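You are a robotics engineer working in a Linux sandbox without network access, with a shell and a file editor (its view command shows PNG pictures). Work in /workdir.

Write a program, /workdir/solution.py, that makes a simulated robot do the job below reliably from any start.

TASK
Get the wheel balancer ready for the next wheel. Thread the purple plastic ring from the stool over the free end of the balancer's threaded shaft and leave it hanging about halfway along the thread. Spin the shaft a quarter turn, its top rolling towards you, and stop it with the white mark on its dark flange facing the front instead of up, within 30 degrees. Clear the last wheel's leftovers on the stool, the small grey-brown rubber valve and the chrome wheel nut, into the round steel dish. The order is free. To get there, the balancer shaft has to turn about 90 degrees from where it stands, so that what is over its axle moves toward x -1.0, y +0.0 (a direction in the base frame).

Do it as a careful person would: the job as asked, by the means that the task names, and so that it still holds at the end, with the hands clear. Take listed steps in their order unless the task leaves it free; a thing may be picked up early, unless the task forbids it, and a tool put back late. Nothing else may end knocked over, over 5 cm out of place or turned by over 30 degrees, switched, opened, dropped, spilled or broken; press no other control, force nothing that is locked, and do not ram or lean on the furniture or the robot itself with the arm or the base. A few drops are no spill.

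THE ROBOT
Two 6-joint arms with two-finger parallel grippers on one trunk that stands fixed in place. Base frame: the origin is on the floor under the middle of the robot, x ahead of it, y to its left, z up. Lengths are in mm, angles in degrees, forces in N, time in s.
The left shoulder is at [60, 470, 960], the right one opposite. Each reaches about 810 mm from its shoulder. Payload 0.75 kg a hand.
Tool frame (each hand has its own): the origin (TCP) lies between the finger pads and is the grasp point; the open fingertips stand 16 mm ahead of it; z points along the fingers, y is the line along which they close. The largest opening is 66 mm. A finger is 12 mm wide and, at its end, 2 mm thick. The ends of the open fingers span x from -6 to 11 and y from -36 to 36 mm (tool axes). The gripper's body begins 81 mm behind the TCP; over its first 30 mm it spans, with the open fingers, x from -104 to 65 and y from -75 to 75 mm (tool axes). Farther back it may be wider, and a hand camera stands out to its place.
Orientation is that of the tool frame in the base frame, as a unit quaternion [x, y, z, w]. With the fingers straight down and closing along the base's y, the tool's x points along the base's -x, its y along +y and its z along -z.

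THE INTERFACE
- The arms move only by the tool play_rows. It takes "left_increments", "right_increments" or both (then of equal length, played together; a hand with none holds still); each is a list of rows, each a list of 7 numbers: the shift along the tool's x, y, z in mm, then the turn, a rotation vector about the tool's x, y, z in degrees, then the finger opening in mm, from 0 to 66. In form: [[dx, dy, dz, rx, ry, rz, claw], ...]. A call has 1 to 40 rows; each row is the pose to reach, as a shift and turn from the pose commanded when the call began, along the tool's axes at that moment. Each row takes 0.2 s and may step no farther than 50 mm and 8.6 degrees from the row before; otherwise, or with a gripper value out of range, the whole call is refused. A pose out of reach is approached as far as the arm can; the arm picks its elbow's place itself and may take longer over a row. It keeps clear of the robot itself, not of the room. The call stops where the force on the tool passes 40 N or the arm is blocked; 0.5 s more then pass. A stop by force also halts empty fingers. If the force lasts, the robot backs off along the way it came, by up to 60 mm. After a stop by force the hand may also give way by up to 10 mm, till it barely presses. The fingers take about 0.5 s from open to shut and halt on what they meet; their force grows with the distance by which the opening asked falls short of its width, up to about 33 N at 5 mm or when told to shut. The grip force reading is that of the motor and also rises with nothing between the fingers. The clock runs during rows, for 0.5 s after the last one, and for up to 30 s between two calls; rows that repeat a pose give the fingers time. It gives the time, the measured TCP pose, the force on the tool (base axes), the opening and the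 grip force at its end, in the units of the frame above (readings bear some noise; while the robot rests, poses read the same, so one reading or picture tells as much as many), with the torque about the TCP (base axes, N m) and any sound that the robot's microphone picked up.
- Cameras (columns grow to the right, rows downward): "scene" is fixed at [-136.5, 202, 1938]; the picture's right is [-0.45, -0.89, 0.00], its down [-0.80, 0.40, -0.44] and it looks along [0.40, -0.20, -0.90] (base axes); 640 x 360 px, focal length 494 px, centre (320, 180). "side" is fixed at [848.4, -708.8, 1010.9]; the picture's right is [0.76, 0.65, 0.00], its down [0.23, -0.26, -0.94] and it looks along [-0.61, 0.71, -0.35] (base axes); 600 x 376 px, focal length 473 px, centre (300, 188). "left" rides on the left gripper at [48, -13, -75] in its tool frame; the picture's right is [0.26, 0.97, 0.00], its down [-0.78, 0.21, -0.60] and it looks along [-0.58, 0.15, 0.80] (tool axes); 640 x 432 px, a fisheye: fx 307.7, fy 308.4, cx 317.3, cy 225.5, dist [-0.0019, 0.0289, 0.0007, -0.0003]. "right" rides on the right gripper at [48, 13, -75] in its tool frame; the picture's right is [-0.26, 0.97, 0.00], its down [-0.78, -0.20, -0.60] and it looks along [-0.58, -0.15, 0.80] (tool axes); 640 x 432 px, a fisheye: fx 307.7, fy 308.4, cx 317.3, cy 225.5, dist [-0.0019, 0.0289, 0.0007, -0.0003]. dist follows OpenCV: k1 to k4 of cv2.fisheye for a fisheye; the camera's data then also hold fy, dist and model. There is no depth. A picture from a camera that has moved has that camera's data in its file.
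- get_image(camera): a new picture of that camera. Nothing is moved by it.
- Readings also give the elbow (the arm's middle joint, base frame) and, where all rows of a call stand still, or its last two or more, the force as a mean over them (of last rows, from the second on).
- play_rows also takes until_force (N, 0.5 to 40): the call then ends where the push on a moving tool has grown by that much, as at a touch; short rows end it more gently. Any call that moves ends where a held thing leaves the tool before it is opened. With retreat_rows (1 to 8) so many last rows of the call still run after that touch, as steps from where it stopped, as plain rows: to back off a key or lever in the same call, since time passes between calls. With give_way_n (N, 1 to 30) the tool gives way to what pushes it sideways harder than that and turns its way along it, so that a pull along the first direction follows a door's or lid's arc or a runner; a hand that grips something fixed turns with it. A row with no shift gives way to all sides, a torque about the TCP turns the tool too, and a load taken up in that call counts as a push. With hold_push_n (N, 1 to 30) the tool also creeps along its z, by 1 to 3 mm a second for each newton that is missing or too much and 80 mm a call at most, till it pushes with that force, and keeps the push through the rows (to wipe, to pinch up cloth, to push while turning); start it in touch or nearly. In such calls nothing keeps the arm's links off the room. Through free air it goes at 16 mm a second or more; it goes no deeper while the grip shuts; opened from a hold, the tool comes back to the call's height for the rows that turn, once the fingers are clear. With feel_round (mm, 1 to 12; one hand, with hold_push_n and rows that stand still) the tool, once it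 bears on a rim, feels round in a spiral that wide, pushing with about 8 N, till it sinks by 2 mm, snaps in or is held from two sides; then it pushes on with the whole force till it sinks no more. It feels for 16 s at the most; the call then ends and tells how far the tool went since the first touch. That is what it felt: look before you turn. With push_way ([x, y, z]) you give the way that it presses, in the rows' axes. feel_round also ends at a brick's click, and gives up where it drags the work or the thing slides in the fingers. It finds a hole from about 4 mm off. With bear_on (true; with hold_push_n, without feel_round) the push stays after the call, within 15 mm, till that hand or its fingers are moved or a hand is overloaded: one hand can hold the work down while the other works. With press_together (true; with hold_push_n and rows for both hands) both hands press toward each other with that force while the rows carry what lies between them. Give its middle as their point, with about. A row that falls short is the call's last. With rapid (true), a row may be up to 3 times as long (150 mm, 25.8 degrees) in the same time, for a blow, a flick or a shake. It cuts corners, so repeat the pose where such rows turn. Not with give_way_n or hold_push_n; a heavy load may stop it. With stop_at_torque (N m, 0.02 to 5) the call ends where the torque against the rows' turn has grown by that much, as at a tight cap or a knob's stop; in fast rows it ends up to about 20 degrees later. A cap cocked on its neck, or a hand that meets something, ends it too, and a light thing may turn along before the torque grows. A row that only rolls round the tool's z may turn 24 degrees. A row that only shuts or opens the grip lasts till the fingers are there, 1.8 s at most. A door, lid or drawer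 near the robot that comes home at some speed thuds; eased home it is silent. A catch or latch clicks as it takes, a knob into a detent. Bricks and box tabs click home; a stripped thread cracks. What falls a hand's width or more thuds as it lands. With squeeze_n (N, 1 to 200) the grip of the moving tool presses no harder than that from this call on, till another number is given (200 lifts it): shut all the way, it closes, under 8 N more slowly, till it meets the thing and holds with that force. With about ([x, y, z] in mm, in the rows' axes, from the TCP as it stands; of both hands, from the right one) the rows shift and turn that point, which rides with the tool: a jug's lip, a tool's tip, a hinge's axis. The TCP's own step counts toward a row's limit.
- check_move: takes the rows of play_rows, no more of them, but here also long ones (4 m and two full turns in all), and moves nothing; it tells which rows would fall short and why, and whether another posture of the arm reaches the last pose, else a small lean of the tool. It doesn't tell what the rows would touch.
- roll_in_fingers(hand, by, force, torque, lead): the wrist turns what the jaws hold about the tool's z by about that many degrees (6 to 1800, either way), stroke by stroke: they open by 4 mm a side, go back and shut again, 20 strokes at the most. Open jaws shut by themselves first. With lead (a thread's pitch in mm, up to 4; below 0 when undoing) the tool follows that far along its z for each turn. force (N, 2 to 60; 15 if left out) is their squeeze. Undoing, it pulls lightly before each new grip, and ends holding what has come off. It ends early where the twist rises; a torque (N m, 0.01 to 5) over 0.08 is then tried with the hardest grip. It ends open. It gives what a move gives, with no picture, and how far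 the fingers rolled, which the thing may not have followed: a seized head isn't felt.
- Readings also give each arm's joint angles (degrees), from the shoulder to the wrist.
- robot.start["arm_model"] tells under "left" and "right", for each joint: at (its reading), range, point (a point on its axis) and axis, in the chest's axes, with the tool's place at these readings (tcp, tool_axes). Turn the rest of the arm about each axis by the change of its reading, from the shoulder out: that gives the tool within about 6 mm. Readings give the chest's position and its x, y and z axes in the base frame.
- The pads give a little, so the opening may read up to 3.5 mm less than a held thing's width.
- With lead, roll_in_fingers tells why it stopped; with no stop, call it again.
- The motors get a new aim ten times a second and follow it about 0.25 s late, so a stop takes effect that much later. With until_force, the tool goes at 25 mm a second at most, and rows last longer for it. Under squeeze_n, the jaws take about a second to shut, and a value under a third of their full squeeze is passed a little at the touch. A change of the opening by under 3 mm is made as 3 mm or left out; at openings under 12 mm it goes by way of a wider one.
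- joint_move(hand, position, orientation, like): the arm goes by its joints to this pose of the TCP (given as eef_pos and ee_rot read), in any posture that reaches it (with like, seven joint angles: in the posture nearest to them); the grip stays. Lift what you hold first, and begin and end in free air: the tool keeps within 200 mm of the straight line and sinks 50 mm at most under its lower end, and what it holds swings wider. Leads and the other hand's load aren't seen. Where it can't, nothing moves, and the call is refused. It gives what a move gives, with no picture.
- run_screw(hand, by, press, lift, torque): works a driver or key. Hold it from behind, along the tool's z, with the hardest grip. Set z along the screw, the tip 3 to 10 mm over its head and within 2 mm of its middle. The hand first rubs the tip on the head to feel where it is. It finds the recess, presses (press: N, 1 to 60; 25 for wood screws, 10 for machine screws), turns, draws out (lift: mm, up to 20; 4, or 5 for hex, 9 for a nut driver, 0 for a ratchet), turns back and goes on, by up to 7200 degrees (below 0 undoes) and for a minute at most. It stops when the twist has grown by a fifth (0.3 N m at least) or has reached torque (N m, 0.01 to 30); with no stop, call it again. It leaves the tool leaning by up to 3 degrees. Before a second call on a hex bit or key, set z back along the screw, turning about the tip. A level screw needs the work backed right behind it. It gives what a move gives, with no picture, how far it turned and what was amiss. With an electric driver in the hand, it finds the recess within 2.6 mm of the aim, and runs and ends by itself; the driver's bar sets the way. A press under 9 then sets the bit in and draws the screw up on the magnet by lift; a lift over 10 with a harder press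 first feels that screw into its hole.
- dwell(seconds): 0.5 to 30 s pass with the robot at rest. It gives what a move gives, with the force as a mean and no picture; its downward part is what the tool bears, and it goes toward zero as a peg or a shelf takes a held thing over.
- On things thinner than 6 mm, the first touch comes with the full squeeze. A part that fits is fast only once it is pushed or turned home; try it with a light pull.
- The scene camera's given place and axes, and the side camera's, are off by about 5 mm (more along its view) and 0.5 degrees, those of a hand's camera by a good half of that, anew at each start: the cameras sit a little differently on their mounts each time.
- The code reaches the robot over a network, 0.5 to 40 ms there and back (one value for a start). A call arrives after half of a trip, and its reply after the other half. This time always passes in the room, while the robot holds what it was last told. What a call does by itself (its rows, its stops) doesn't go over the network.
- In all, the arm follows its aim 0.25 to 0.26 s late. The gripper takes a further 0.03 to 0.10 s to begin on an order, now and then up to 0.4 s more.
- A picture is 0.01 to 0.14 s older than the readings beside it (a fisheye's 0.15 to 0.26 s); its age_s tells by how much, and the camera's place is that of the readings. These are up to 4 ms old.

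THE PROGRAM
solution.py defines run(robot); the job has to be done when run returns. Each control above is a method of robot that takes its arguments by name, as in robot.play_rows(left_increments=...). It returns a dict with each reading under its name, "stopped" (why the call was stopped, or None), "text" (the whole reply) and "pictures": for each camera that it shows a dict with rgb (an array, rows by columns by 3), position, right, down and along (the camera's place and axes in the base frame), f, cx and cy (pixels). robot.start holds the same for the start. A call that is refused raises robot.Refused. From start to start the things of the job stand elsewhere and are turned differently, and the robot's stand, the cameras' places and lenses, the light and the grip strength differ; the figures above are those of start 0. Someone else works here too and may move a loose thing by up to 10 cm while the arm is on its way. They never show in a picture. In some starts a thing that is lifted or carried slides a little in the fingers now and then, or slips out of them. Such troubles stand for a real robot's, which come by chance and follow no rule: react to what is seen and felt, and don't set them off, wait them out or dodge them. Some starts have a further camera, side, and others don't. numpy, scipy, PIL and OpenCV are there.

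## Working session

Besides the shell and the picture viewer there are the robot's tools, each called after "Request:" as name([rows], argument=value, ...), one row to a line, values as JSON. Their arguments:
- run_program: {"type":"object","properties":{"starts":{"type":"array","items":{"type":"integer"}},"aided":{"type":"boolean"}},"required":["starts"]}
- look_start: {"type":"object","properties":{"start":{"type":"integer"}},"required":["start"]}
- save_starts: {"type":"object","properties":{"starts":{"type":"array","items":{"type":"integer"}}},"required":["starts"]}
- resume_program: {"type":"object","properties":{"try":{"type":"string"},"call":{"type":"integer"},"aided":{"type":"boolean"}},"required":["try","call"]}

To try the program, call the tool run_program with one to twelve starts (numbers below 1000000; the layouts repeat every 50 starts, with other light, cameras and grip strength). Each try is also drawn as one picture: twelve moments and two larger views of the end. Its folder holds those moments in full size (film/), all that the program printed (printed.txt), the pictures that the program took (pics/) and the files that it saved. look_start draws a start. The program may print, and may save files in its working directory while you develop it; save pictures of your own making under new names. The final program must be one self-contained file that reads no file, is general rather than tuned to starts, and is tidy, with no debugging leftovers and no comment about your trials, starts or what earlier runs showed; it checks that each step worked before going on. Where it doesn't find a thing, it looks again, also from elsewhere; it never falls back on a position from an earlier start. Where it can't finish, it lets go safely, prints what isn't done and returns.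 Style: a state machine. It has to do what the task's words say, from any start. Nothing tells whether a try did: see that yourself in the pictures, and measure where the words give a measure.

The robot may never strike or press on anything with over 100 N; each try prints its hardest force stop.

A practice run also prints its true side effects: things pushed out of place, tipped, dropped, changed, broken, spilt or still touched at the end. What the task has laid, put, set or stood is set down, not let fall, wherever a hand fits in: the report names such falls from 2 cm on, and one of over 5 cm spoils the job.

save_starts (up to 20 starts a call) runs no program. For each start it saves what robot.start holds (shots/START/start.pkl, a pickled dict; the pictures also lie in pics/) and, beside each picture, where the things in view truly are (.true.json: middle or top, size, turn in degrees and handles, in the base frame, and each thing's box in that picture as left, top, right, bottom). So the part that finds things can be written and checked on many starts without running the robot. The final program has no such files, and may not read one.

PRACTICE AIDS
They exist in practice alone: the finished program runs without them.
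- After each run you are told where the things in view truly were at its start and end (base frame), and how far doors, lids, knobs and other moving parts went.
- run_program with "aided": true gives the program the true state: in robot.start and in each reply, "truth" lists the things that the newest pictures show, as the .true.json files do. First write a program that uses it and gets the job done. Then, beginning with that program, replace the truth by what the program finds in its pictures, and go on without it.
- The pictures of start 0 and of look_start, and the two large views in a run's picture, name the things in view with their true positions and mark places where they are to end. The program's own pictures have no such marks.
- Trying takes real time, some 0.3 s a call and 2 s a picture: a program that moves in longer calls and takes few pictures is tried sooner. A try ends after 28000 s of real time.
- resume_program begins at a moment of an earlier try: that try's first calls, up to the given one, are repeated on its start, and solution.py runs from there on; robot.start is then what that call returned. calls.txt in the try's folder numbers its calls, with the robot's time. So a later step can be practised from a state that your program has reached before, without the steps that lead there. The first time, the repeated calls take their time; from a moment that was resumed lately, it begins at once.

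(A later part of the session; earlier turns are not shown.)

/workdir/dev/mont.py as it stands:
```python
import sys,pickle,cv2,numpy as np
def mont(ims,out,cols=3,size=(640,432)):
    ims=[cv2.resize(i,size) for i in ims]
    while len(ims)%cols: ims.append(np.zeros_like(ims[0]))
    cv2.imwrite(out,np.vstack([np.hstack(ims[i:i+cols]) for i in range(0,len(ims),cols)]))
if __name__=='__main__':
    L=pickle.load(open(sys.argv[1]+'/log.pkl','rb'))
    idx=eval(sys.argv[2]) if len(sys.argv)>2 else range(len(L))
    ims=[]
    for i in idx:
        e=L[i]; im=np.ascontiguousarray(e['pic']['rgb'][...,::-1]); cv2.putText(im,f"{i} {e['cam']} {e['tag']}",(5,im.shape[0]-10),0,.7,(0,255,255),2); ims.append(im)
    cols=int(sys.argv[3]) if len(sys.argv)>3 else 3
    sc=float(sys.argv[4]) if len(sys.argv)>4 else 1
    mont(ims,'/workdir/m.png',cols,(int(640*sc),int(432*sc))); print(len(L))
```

Request:
run_program(starts=[0,2,3,4,5,6,7,8,9,10], aided=true)

```text
start 0: the program ran to its end; ended at 18 s after 18 calls; force stops 0; side effects: none; picture: runs/011_start0/film.png
truly, at the start (base frame, mm): purple hub ring middle [322.0, -241.0, 640.0], turned 135.0 degrees; balancer shaft thread top [420.0, 90.0, 718.0], turned 0.0 degrees; balancer shaft middle [420.0, 234.0, 700.0], turned to 0.0 degrees (shut 0.0, open 360.0); perished snap-in valve middle [495.0, -376.0, 644.0], turned -169.0 degrees; top dish top [472.0, -252.0, 649.0], turned -7.0 degrees; chrome wheel nut middle [447.0, -377.0, 650.0], turned -44.0 degrees; steel parts dish middle [472.0, -252.0, 660.0], turned -7.0 degrees; balancer hood middle [716.0, 201.0, 844.0], turned to 72.0 degrees (shut 0.0, open 72.0)
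truly, at the end (base frame, mm): purple hub ring middle [322.0, -241.0, 640.0], turned 135.0 degrees; balancer shaft thread top [420.0, 90.0, 718.0], turned 0.0 degrees; balancer shaft middle [420.0, 234.0, 700.0], turned to 45.0 degrees (shut 0.0, open 360.0); perished snap-in valve middle [495.0, -376.0, 644.0], turned -169.0 degrees; top dish top [472.0, -252.0, 649.0], turned -7.0 degrees; chrome wheel nut middle [447.0, -377.0, 650.0], turned -44.0 degrees; steel parts dish middle [472.0, -252.0, 660.0], turned -7.0 degrees; balancer hood middle [716.0, 201.0, 844.0], turned to 72.0 degrees (shut 0.0, open 72.0)
truly, parts that move: balancer shaft turns from 0 (shut) to 360 (open) degrees: 0 at the start, 0 to 45 on the way, 45 at the end; balancer hood turns from 0 (shut) to 72 (open) degrees: 72 at the start, 72 to 72 on the way, 72 at the end; distance gauge arm slides from 0 (shut) to 190 (open) mm: -0 at the start, -0 to -0 on the way, -0 at the end
c [-4.2  0.  -3.9] [-0.9  4.  -5.3] grip 31.4 32.7 now 45.0 45.0 torque -0.13 0.55 0.0 F [ 4.6 -5.1  4.4]

start 2: the program ran to its end; ended at 17 s after 18 calls; force stops 0; side effects: none; picture: runs/011_start2/film.png
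truly, at the start (base frame, mm): purple hub ring middle [299.0, -239.0, 640.0], turned -82.0 degrees; balancer shaft thread top [370.0, 90.0, 718.0], turned 0.0 degrees; balancer shaft middle [370.0, 234.0, 700.0], turned to 0.0 degrees (shut 0.0, open 360.0); perished snap-in valve middle [257.0, -333.0, 644.0], turned -116.0 degrees; top dish top [415.0, -231.0, 649.0], turned -92.0 degrees; chrome wheel nut middle [418.0, -325.0, 650.0], turned 94.0 degrees; steel parts dish middle [415.0, -231.0, 660.0], turned -92.0 degrees; balancer hood middle [666.0, 201.0, 844.0], turned to 72.0 degrees (shut 0.0, open 72.0)
truly, at the end (base frame, mm): purple hub ring middle [299.0, -239.0, 640.0], turned -82.0 degrees; balancer shaft thread top [370.0, 90.0, 718.0], turned 0.0 degrees; balancer shaft middle [370.0, 234.0, 700.0], turned to 41.8 degrees (shut 0.0, open 360.0); perished snap-in valve middle [257.0, -333.0, 644.0], turned -116.0 degrees; top dish top [415.0, -231.0, 649.0], turned -92.0 degrees; chrome wheel nut middle [418.0, -325.0, 650.0], turned 94.0 degrees; steel parts dish middle [415.0, -231.0, 660.0], turned -92.0 degrees; balancer hood middle [666.0, 201.0, 844.0], turned to 72.0 degrees (shut 0.0, open 72.0)
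truly, parts that move: balancer shaft turns from 0 (shut) to 360 (open) degrees: 0 at the start, 0 to 41.8 on the way, 41.8 at the end; balancer hood turns from 0 (shut) to 72 (open) degrees: 72 at the start, 72 to 72 on the way, 72 at the end
c [3.  0.  0.3] [ 0.6  0.9 -2.9] grip 33.0 33.0 now 41.8 41.8 torque 0.26 0.63 -0.12 F [ 16.2 -18.5  -0.6]

start 3: the program ran to its end; ended at 18 s after 18 calls; force stops 0; side effects: none; picture: runs/011_start3/film.png
truly, at the start (base frame, mm): purple hub ring middle [330.0, -212.0, 640.0], turned -144.0 degrees; balancer shaft thread top [470.0, 190.0, 718.0], turned 0.0 degrees; balancer shaft middle [470.0, 334.0, 700.0], turned to 0.0 degrees (shut 0.0, open 360.0); perished snap-in valve middle [430.0, -294.0, 644.0], turned -177.0 degrees; top dish top [473.0, -167.0, 649.0], turned 72.0 degrees; chrome wheel nut middle [369.0, -309.0, 650.0], turned -119.0 degrees; steel parts dish middle [473.0, -167.0, 660.0], turned 72.0 degrees; balancer hood middle [766.0, 301.0, 844.0], turned to 72.0 degrees (shut 0.0, open 72.0); workshop stool middle [450.0, -200.0, 318.0], turned -90.0 degrees
truly, at the end (base frame, mm): purple hub ring middle [330.0, -212.0, 640.0], turned -144.0 degrees; balancer shaft thread top [470.0, 190.0, 718.0], turned 0.0 degrees; balancer shaft middle [470.0, 334.0, 700.0], turned to 45.6 degrees (shut 0.0, open 360.0); perished snap-in valve middle [430.0, -294.0, 644.0], turned -177.0 degrees; top dish top [473.0, -167.0, 649.0], turned 72.0 degrees; chrome wheel nut middle [369.0, -309.0, 650.0], turned -119.0 degrees; steel parts dish middle [473.0, -167.0, 660.0], turned 72.0 degrees; balancer hood middle [766.0, 301.0, 844.0], turned to 72.0 degrees (shut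 0.0, open 72.0); workshop stool middle [450.0, -200.0, 318.0], turned -90.0 degrees
truly, parts that move: balancer shaft turns from 0 (shut) to 360 (open) degrees: 0 at the start, 0 to 45.6 on the way, 45.6 at the end; balancer hood turns from 0 (shut) to 72 (open) degrees: 72 at the start, 72 to 72 on the way, 72 at the end
c [-3.2  0.  -8.3] [-3.3  0.3 -3.8] grip 30.4 29.3 now 45.6 45.6 torque 0.11 0.64 0.01 F [9.5 5.2 3.5]

start 4: the program ran to its end; ended at 19 s after 18 calls; force stops 0; side effects: none; picture: runs/011_start4/film.png
truly, at the start (base frame, mm): purple hub ring middle [318.0, -184.0, 640.0], turned -113.0 degrees; balancer shaft thread top [420.0, 140.0, 718.0], turned 0.0 degrees; balancer shaft middle [420.0, 284.0, 700.0], turned to 0.0 degrees (shut 0.0, open 360.0); perished snap-in valve middle [317.0, -273.0, 644.0], turned 55.0 degrees; top dish top [447.0, -243.0, 649.0], turned 90.0 degrees; chrome wheel nut middle [397.0, -350.0, 650.0], turned 61.0 degrees; steel parts dish middle [447.0, -243.0, 660.0], turned 90.0 degrees; workshop stool middle [400.0, -250.0, 318.0], turned -90.0 degrees
truly, at the end (base frame, mm): purple hub ring middle [318.0, -184.0, 640.0], turned -113.0 degrees; balancer shaft thread top [420.0, 140.0, 718.0], turned 0.0 degrees; balancer shaft middle [420.0, 284.0, 700.0], turned to 18.3 degrees (shut 0.0, open 360.0); perished snap-in valve middle [317.0, -273.0, 644.0], turned 55.0 degrees; top dish top [447.0, -243.0, 649.0], turned 90.0 degrees; chrome wheel nut middle [397.0, -350.0, 650.0], turned 61.0 degrees; steel parts dish middle [447.0, -243.0, 660.0], turned 90.0 degrees; balancer hood middle [716.0, 251.0, 844.0], turned to 72.0 degrees (shut 0.0, open 72.0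); workshop stool middle [400.0, -250.0, 318.0], turned -90.0 degrees
truly, parts that move: balancer shaft turns from 0 (shut) to 360 (open) degrees: 0 at the start, 0 to 18.3 on the way, 18.3 at the end; balancer hood turns from 0 (shut) to 72 (open) degrees: 72 at the start, 72 to 72 on the way, 72 at the end
c [-3.4  0.  -3.2] [-0.7  1.5 -4. ] grip 30.9 22.1 now 18.3 18.3 torque -0.33 0.54 -0.04 F [18.8 -6.3 -0.3]

start 5: the program crashed; ended at 12 s after 14 calls; force stops 1, the hardest at 40 N; side effects: balancer spindle is still touched; picture: runs/011_start5/film.png
truly, at the start (base frame, mm): purple hub ring middle [380.0, -179.0, 640.0], turned -120.0 degrees; balancer shaft thread top [470.0, 140.0, 718.0], turned 0.0 degrees; balancer shaft middle [470.0, 284.0, 700.0], turned to 0.0 degrees (shut 0.0, open 360.0); perished snap-in valve middle [413.0, -368.0, 644.0], turned 5.0 degrees; top dish top [527.0, -198.0, 649.0], turned -96.0 degrees; chrome wheel nut middle [501.0, -339.0, 650.0], turned 157.0 degrees; steel parts dish middle [527.0, -198.0, 660.0], turned -96.0 degrees; workshop stool middle [450.0, -250.0, 318.0], turned -90.0 degrees; balancer hood middle [766.0, 251.0, 844.0], turned to 72.0 degrees (shut 0.0, open 72.0)
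truly, at the end (base frame, mm): purple hub ring middle [380.0, -179.0, 640.0], turned -120.0 degrees; balancer shaft thread top [470.0, 140.0, 718.0], turned 0.0 degrees; balancer shaft middle [470.0, 284.0, 700.0], turned to 30.9 degrees (shut 0.0, open 360.0); perished snap-in valve middle [413.0, -368.0, 644.0], turned 5.0 degrees; top dish top [527.0, -198.0, 649.0], turned -96.0 degrees; chrome wheel nut middle [501.0, -339.0, 650.0], turned 157.0 degrees; steel parts dish middle [527.0, -198.0, 660.0], turned -96.0 degrees; balancer hood middle [766.0, 251.0, 844.0], turned to 72.0 degrees (shut 0.0, open 72.0); workshop stool middle [450.0, -250.0, 318.0], turned -90.0 degrees
truly, parts that move: balancer shaft turns from 0 (shut) to 360 (open) degrees: 0 at the start, 0 to 31 on the way, 30.9 at the end; balancer hood turns from 0 (shut) to 72 (open) degrees: 72 at the start, 72 to 72 on the way, 72 at the end
c [  7.6   0.  -12. ] [-1.7  1.3 -4. ] grip 30.2 29.8 STOP 12.0 stopped in row 12 (left hand): the force on the tool passed its limit at 40 N (the readings are from after the stop); the commanded pose is now the measured one
Traceback (most recent call last):
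  File "solution.py", line 830, in run
    La.follow([(c2,G(th)) for th in np.linspace(-5,40,16)]); t1=La.reading('torque')[1]; f=La.reading('wrist_force'); n=now()
    ~~~~~~~~~^^^^^^^^^^^^^^^^^^^^^^^^^^^^^^^^^^^^^^^^^^^^^^
  File "solution.py", line 333, in follow
    self.play(aims + aims[-1:] * hold)
    ~~~~~~~~~^^^^^^^^^^^^^^^^^^^^^^^^^
  File "solution.py", line 812, in _logged
    j0=s.joints; _play(s,aims)
                 ~~~~~^^^^^^^^
  File "solution.py", line 357, in play
    raise Stopped(reply["stopped"])
<run_path>.Stopped: stopped in row 12 (left hand): the force on the tool passed its limit at 40 N (the readings are from after the stop); the commanded pose is now the measured one

start 6: the program ran to its end; ended at 18 s after 18 calls; force stops 0; side effects: none; picture: runs/011_start6/film.png
truly, at the start (base frame, mm): purple hub ring middle [368.0, -375.0, 640.0], turned 67.0 degrees; balancer shaft thread top [420.0, 90.0, 718.0], turned 0.0 degrees; balancer shaft middle [420.0, 234.0, 700.0], turned to 0.0 degrees (shut 0.0, open 360.0); perished snap-in valve middle [286.0, -387.0, 644.0], turned -64.0 degrees; top dish top [457.0, -245.0, 649.0], turned 93.0 degrees; chrome wheel nut middle [446.0, -379.0, 650.0], turned 71.0 degrees; steel parts dish middle [457.0, -245.0, 660.0], turned 93.0 degrees; workshop stool middle [400.0, -300.0, 318.0], turned -90.0 degrees; balancer hood middle [716.0, 201.0, 844.0], turned to 72.0 degrees (shut 0.0, open 72.0)
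truly, at the end (base frame, mm): purple hub ring middle [368.0, -375.0, 640.0], turned 67.0 degrees; balancer shaft thread top [420.0, 90.0, 718.0], turned 0.0 degrees; balancer shaft middle [420.0, 234.0, 700.0], turned to 44.9 degrees (shut 0.0, open 360.0); perished snap-in valve middle [286.0, -387.0, 644.0], turned -64.0 degrees; top dish top [457.0, -245.0, 649.0], turned 93.0 degrees; chrome wheel nut middle [446.0, -379.0, 650.0], turned 71.0 degrees; steel parts dish middle [457.0, -245.0, 660.0], turned 93.0 degrees; balancer hood middle [716.0, 201.0, 844.0], turned to 72.0 degrees (shut 0.0, open 72.0); workshop stool middle [400.0, -300.0, 318.0], turned -90.0 degrees
truly, parts that move: balancer shaft turns from 0 (shut) to 360 (open) degrees: 0 at the start, 0 to 44.9 on the way, 44.9 at the end; balancer hood turns from 0 (shut) to 72 (open) degrees: 72 at the start, 72 to 72 on the way, 72 at the end; distance gauge arm slides from 0 (shut) to 190 (open) mm: -0 at the start, -0 to -0 on the way, -0 at the end
c [3.4 0.  3.4] [-2.2  3.6 -5.9] grip 32.3 30.0 now 44.9 44.9 torque 0.43 0.49 0.09 F [ 0.4 -3.2  4.2]

start 7: the program crashed; ended at 13 s after 14 calls; force stops 1, the hardest at 40 N; side effects: balancer spindle is still touched; picture: runs/011_start7/film.png
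truly, at the start (base frame, mm): purple hub ring middle [289.0, -303.0, 640.0], turned 76.0 degrees; balancer shaft thread top [420.0, 140.0, 718.0], turned 0.0 degrees; balancer shaft middle [420.0, 284.0, 700.0], turned to 0.0 degrees (shut 0.0, open 360.0); perished snap-in valve middle [375.0, -332.0, 644.0], turned -159.0 degrees; top dish top [470.0, -201.0, 649.0], turned 113.0 degrees; chrome wheel nut middle [471.0, -359.0, 650.0], turned 112.0 degrees; steel parts dish middle [470.0, -201.0, 660.0], turned 113.0 degrees; workshop stool middle [400.0, -250.0, 318.0], turned -90.0 degrees
truly, at the end (base frame, mm): purple hub ring middle [289.0, -303.0, 640.0], turned 76.0 degrees; balancer shaft thread top [420.0, 140.0, 718.0], turned 0.0 degrees; balancer shaft middle [420.0, 284.0, 700.0], turned to 47.7 degrees (shut 0.0, open 360.0); perished snap-in valve middle [375.0, -332.0, 644.0], turned -159.0 degrees; top dish top [470.0, -201.0, 649.0], turned 113.0 degrees; chrome wheel nut middle [471.0, -359.0, 650.0], turned 112.0 degrees; steel parts dish middle [470.0, -201.0, 660.0], turned 113.0 degrees; balancer hood middle [716.0, 251.0, 844.0], turned to 72.0 degrees (shut 0.0, open 72.0); workshop stool middle [400.0, -250.0, 318.0], turned -90.0 degrees
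truly, parts that move: balancer shaft turns from 0 (shut) to 360 (open) degrees: 0 at the start, 0 to 47.7 on the way, 47.7 at the end; balancer hood turns from 0 (shut) to 72 (open) degrees: 72 at the start, 72 to 72 on the way, 72 at the end
c [ 1.   0.  -2.1] [-3.1  2.6 -3.7] grip 35.1 33.1 STOP 13.1 stopped in row 18 (left hand): the force on the tool passed its limit at 40 N (the readings are from after the stop); the commanded pose is now the measured one
Traceback (most recent call last):
  File "solution.py", line 830, in run
    La.follow([(c2,G(th)) for th in np.linspace(-5,40,16)]); t1=La.reading('torque')[1]; f=La.reading('wrist_force'); n=now()
    ~~~~~~~~~^^^^^^^^^^^^^^^^^^^^^^^^^^^^^^^^^^^^^^^^^^^^^^
  File "solution.py", line 333, in follow
    self.play(aims + aims[-1:] * hold)
    ~~~~~~~~~^^^^^^^^^^^^^^^^^^^^^^^^^
  File "solution.py", line 812, in _logged
    j0=s.joints; _play(s,aims)
                 ~~~~~^^^^^^^^
  File "solution.py", line 357, in play
    raise Stopped(reply["stopped"])
<run_path>.Stopped: stopped in row 18 (left hand): the force on the tool passed its limit at 40 N (the readings are from after the stop); the commanded pose is now the measured one

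start 8: the program ran to its end; ended at 18 s after 18 calls; force stops 0; side effects: none; picture: runs/011_start8/film.png
truly, at the start (base frame, mm): purple hub ring middle [330.0, -247.0, 640.0], turned 86.0 degrees; balancer shaft thread top [420.0, 90.0, 718.0], turned 0.0 degrees; balancer shaft middle [420.0, 234.0, 700.0], turned to 0.0 degrees (shut 0.0, open 360.0); perished snap-in valve middle [288.0, -356.0, 644.0], turned -171.0 degrees; top dish top [465.0, -291.0, 649.0], turned -173.0 degrees; chrome wheel nut middle [490.0, -387.0, 650.0], turned -136.0 degrees; steel parts dish middle [465.0, -291.0, 660.0], turned -173.0 degrees; workshop stool middle [400.0, -300.0, 318.0], turned -90.0 degrees; balancer hood middle [716.0, 201.0, 844.0], turned to 72.0 degrees (shut 0.0, open 72.0)
truly, at the end (base frame, mm): purple hub ring middle [330.0, -247.0, 640.0], turned 86.0 degrees; balancer shaft thread top [420.0, 90.0, 718.0], turned 0.0 degrees; balancer shaft middle [420.0, 234.0, 700.0], turned to 35.9 degrees (shut 0.0, open 360.0); perished snap-in valve middle [288.0, -356.0, 644.0], turned -171.0 degrees; top dish top [465.0, -291.0, 649.0], turned -173.0 degrees; chrome wheel nut middle [490.0, -387.0, 650.0], turned -136.0 degrees; steel parts dish middle [465.0, -291.0, 660.0], turned -173.0 degrees; balancer hood middle [716.0, 201.0, 844.0], turned to 72.0 degrees (shut 0.0, open 72.0); workshop stool middle [400.0, -300.0, 318.0], turned -90.0 degrees
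truly, parts that move: balancer shaft turns from 0 (shut) to 360 (open) degrees: 0 at the start, 0 to 35.9 on the way, 35.9 at the end; balancer hood turns from 0 (shut) to 72 (open) degrees: 72 at the start, 72 to 72 on the way, 72 at the end
c [2.2 0.  3.8] [-1.1  2.1 -3.3] grip 35.0 22.0 now 35.8 35.9 torque 0.26 0.51 0.15 F [ 0.7 -1.8  5. ]

start 9: the program ran to its end; ended at 18 s after 18 calls; force stops 0; side effects: none; picture: runs/011_start9/film.png
truly, at the start (base frame, mm): purple hub ring middle [308.0, -213.0, 640.0], turned -97.0 degrees; balancer shaft thread top [420.0, 140.0, 718.0], turned 0.0 degrees; balancer shaft middle [420.0, 284.0, 700.0], turned to 0.0 degrees (shut 0.0, open 360.0); perished snap-in valve middle [342.0, -348.0, 644.0], turned -124.0 degrees; top dish top [475.0, -211.0, 649.0], turned -64.0 degrees; chrome wheel nut middle [523.0, -335.0, 650.0], turned -167.0 degrees; steel parts dish middle [475.0, -211.0, 660.0], turned -64.0 degrees; workshop stool middle [400.0, -250.0, 318.0], turned -90.0 degrees; balancer hood middle [716.0, 251.0, 844.0], turned to 72.0 degrees (shut 0.0, open 72.0)
truly, at the end (base frame, mm): purple hub ring middle [308.0, -213.0, 640.0], turned -97.0 degrees; balancer shaft thread top [420.0, 140.0, 718.0], turned 0.0 degrees; balancer shaft middle [420.0, 284.0, 700.0], turned to 37.1 degrees (shut 0.0, open 360.0); perished snap-in valve middle [342.0, -348.0, 644.0], turned -124.0 degrees; top dish top [475.0, -211.0, 649.0], turned -64.0 degrees; chrome wheel nut middle [523.0, -335.0, 650.0], turned -167.0 degrees; steel parts dish middle [475.0, -211.0, 660.0], turned -64.0 degrees; workshop stool middle [400.0, -250.0, 318.0], turned -90.0 degrees; balancer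 hood middle [716.0, 251.0, 844.0], turned to 72.0 degrees (shut 0.0, open 72.0)
truly, parts that move: balancer shaft turns from 0 (shut) to 360 (open) degrees: 0 at the start, 0 to 37.1 on the way, 37.1 at the end; balancer hood turns from 0 (shut) to 72 (open) degrees: 72 at the start, 72 to 72 on the way, 72 at the end
c [-3.5  0.  -1.6] [-1.9  0.8 -3.1] grip 31.6 27.7 now 37.1 37.1 torque -0.46 0.54 -0.02 F [15.5 -8.5  0.7]

start 10: the program crashed; ended at 12 s after 14 calls; force stops 1, the hardest at 40 N; side effects: balancer spindle is still touched; picture: runs/011_start10/film.png
truly, at the start (base frame, mm): purple hub ring middle [383.0, -124.0, 640.0], turned 5.0 degrees; balancer shaft thread top [520.0, 240.0, 718.0], turned 0.0 degrees; balancer shaft middle [520.0, 384.0, 700.0], turned to 0.0 degrees (shut 0.0, open 360.0); perished snap-in valve middle [422.0, -238.0, 644.0], turned -50.0 degrees; top dish top [567.0, -124.0, 649.0], turned 166.0 degrees; chrome wheel nut middle [610.0, -239.0, 650.0], turned -152.0 degrees; steel parts dish middle [567.0, -124.0, 660.0], turned 166.0 degrees; workshop stool middle [500.0, -150.0, 318.0], turned -90.0 degrees
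truly, at the end (base frame, mm): purple hub ring middle [383.0, -124.0, 640.0], turned 5.0 degrees; balancer shaft thread top [520.0, 240.0, 718.0], turned 0.0 degrees; balancer shaft middle [520.0, 384.0, 700.0], turned to 17.0 degrees (shut 0.0, open 360.0); perished snap-in valve middle [422.0, -238.0, 644.0], turned -50.0 degrees; top dish top [567.0, -124.0, 649.0], turned 166.0 degrees; chrome wheel nut middle [610.0, -239.0, 650.0], turned -152.0 degrees; steel parts dish middle [567.0, -124.0, 660.0], turned 166.0 degrees; balancer hood middle [816.0, 351.0, 844.0], turned to 72.0 degrees (shut 0.0, open 72.0); workshop stool middle [500.0, -150.0, 318.0], turned -90.0 degrees
truly, parts that move: balancer shaft turns from 0 (shut) to 360 (open) degrees: 0 at the start, 0 to 17 on the way, 17 at the end; balancer hood turns from 0 (shut) to 72 (open) degrees: 72 at the start, 72 to 72 on the way, 72 at the end
c [-1.5  0.   2.3] [-3.   2.  -4.3] grip 32.4 25.0 STOP 12.2 stopped in row 13 (left hand): the force on the tool passed its limit at 40 N (the readings are from after the stop); the commanded pose is now the measured one
Traceback (most recent call last):
  File "solution.py", line 830, in run
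    La.follow([(c2,G(th)) for th in np.linspace(-5,40,16)]); t1=La.reading('torque')[1]; f=La.reading('wrist_force'); n=now()
    ~~~~~~~~~^^^^^^^^^^^^^^^^^^^^^^^^^^^^^^^^^^^^^^^^^^^^^^
  File "solution.py", line 333, in follow
    self.play(aims + aims[-1:] * hold)
    ~~~~~~~~~^^^^^^^^^^^^^^^^^^^^^^^^^
  File "solution.py", line 812, in _logged
    j0=s.joints; _play(s,aims)
                 ~~~~~^^^^^^^^
  File "solution.py", line 357, in play
    raise Stopped(reply["stopped"])
<run_path>.Stopped: stopped in row 13 (left hand): the force on the tool passed its limit at 40 N (the readings are from after the stop); the commanded pose is now the measured one
```

```bash
cd /workdir && cat > dev/t_lead.py <<'E'
from ds import *
np.set_printoptions(precision=2)
for r in sorted(glob.glob('/workdir/runs/'+sys.argv[1]))[:int(sys.argv[2])]:
    if not os.path.exists(r+'/moves.pkl'): continue
    print(r)
    for m in pickle.load(open(r+'/moves.pkl','rb')):
        print(m['side'][0],'d',(m['j']-m['j0'])[:5].round(1),'aim-j',(m['aims'][-1]-m['j'])[:5],'j',m['j'][1:3].round(),m['claw'],m['F'].round())
E
python3 dev/t_lead.py '011*' 6
```

```text
/workdir/runs/011_start0
l d [ 0.6  5.4  3.   0.1 -7.5] aim-j [ 0.01 -0.61  0.46  0.1  -0.49] j [54. 66.] 66.0 [ 4. -3.  5.]
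l d [-0.3  2.2 -1.2 -0.1 -1.5] aim-j [-0.24 -0.57 -0.11  0.23 -0.74] j [56. 65.] 66.0 [-14.  13.   6.]
l d [ 0.5  2.7  2.4  0.4 -5.8] aim-j [ 0.28 -0.25 -0.27  0.11  0.09] j [59. 67.] 66.0 [ 2. -1.  6.]
l d [-0.2  0.  -0.   0.1 -0.5] aim-j [ 0.5  -0.29 -0.25  0.05  0.59] j [59. 67.] 0.0 [ 2. -1.  2.]
l d [ 13.5  -5.7  26.3 -79.  -23.2] aim-j [ 0.31 -0.2   0.31 -0.54  0.63] j [53. 94.] 0.0 [ 5. -5.  4.]
l d [-0.   0.  -0.1  0.5  0.1] aim-j [ 0.33 -0.2   0.37 -1.03  0.58] j [53. 94.] 66.0 [-1.  2.  0.]
l d [  7.9 -15.5  13.3   7.7   4.8] aim-j [ 0.4  -1.66 -1.95  2.2   1.72] j [ 37. 107.] 66.0 [  3.  -6. -11.]
/workdir/runs/011_start10
l d [-0.1  4.6  2.4  0.5 -7.1] aim-j [ 0.39 -0.39  0.17 -0.12 -0.33] j [52. 68.] 66.0 [ 5. -2.  5.]
l d [ 0.2  2.9 -0.4 -0.3 -2.8] aim-j [ 0.25 -0.43 -0.68  0.13 -0.32] j [55. 68.] 66.0 [-17.   9.   7.]
l d [ 0.2  2.2  1.2  0.3 -3.8] aim-j [ 0.3  -0.32 -0.08  0.08 -0.23] j [57. 69.] 66.0 [ 6. -3.  5.]
l d [-0.1  0.  -0.  -0.1 -1. ] aim-j [ 0.44 -0.37 -0.03  0.22  0.77] j [57. 69.] 0.0 [13. -3. -1.]
/workdir/runs/011_start2
l d [ 0.3  7.   1.6  0.1 -7.5] aim-j [ 0.13 -0.4   0.6   0.28 -0.72] j [48. 78.] 66.0 [ 4. -3.  5.]
l d [-0.   1.6 -0.1  0.3 -2.3] aim-j [ 0.09 -0.28 -0.48  0.06 -0.47] j [50. 78.] 66.0 [-9. 10.  6.]
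l d [ 0.2  3.4 -0.8 -0.1 -3. ] aim-j [ 0.16 -0.51 -0.11  0.38 -0.63] j [53. 77.] 66.0 [-10.  12.   7.]
l d [0.2 0.  0.  0.6 0.2] aim-j [ 0.   -0.55 -0.14 -0.22 -0.86] j [53. 77.] 0.0 [-13.  13.  10.]
l d [ 15.1  -3.7  21.9 -80.9 -17.4] aim-j [ 0.31 -0.07  0.77  0.95  1.19] j [50. 99.] 0.0 [ 16. -18.  -1.]
l d [-0.   0.1 -0.1  0.5  0.1] aim-j [ 0.31 -0.15  0.91  0.39  1.12] j [50. 99.] 66.0 [-2.  2. -1.]
l d [  8.  -15.4  14.2   4.8   3.9] aim-j [ 0.21 -1.21 -2.88  5.28  2.39] j [ 34. 113.] 66.0 [  6. -12. -11.]
/workdir/runs/011_start3
l d [ 0.2  4.4  3.4  0.1 -6.9] aim-j [ 0.26 -0.22 -0.15 -0.06  0.03] j [48. 76.] 66.0 [ 1. -0.  5.]
l d [ 0.3  4.3 -0.   0.2 -4.5] aim-j [ 0.23 -0.48 -0.2  -0.05 -0.21] j [52. 76.] 66.0 [-0.  0.  3.]
l d [ 0.4  3.  -0.2  0.  -3.4] aim-j [ 0.03 -0.37 -0.63  0.02 -0.07] j [55. 76.] 66.0 [-9.  7.  7.]
l d [-0.3  0.3 -0.5 -0.4 -0.9] aim-j [ 0.35 -0.67 -0.08  0.42  0.83] j [55. 75.] 0.0 [-3.  3.  1.]
l d [   9.6   -5.8   29.6 -101.3  -25.3] aim-j [ 1.92 -0.46  0.19 -1.27 -0.05] j [ 50. 105.] 0.0 [10.  5.  4.]
l d [-0.1 -0.  -0.  -0.5 -0.1] aim-j [ 1.97 -0.42  0.21 -0.77  0.08] j [ 50. 105.] 66.0 [ 4. -3. -1.]
l d [ 11.3 -15.9  12.5  17.7   6.3] aim-j [-0.62 -3.15  1.33 -1.72 -1.54] j [ 34. 117.] 66.0 [  9.  -9. -12.]
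/workdir/runs/011_start4
l d [ 1.   5.   3.6  0.5 -8.5] aim-j [ 0.01 -0.55  0.18  0.09 -0.27] j [46. 81.] 66.0 [ 3. -2.  4.]
l d [-0.6  2.3 -1.3  0.1 -1.6] aim-j [-0.21 -0.34 -1.04  0.12  0.09] j [49. 79.] 66.0 [-14.  11.   5.]
l d [ 0.4  4.4 -0.6  0.3 -4.1] aim-j [ 0.15 -0.66 -0.39  0.05 -0.39] j [53. 79.] 66.0 [-14.  12.   8.]
l d [-0.2  0.  -0.1 -0.1 -0.6] aim-j [ 0.33 -0.71 -0.26  0.11  0.22] j [53. 79.] 0.0 [-12.  13.   4.]
l d [ 12.1  -4.4  25.4 -91.9 -20.5] aim-j [ 1.79 -0.46  0.41  0.27  0.59] j [ 49. 104.] 0.0 [19. -6. -0.]
l d [-0.  -0.  -0.   0.2 -0.1] aim-j [ 1.84 -0.46  0.42  0.08  0.65] j [ 49. 104.] 66.0 [-0. -1. -0.]
l d [ 10.8 -15.6  11.6  14.5   5.9] aim-j [ 0.16 -2.26  0.16  0.5   0.47] j [ 33. 116.] 66.0 [  6. -12. -10.]
/workdir/runs/011_start5
l d [-0.4  7.3  0.1  0.1 -6.6] aim-j [-0.24 -0.49 -0.7   0.32 -0.33] j [57. 61.] 66.0 [-19.  14.   6.]
l d [ 0.1  2.7 -0.3  0.3 -3.6] aim-j [ 0.21 -0.52 -0.39  0.14 -0.02] j [60. 61.] 66.0 [-11.  10.   6.]
l d [ 0.2  3.2 -0.8  0.2 -1.8] aim-j [ 0.22 -0.75  0.02 -0.01 -0.82] j [63. 60.] 66.0 [-19.  14.   8.]
l d [ 0.8 -0.   0.4  0.2  0.6] aim-j [-0.6  -0.73 -0.39 -0.19 -1.43] j [63. 60.] 0.0 [-7.  3. 10.]
```

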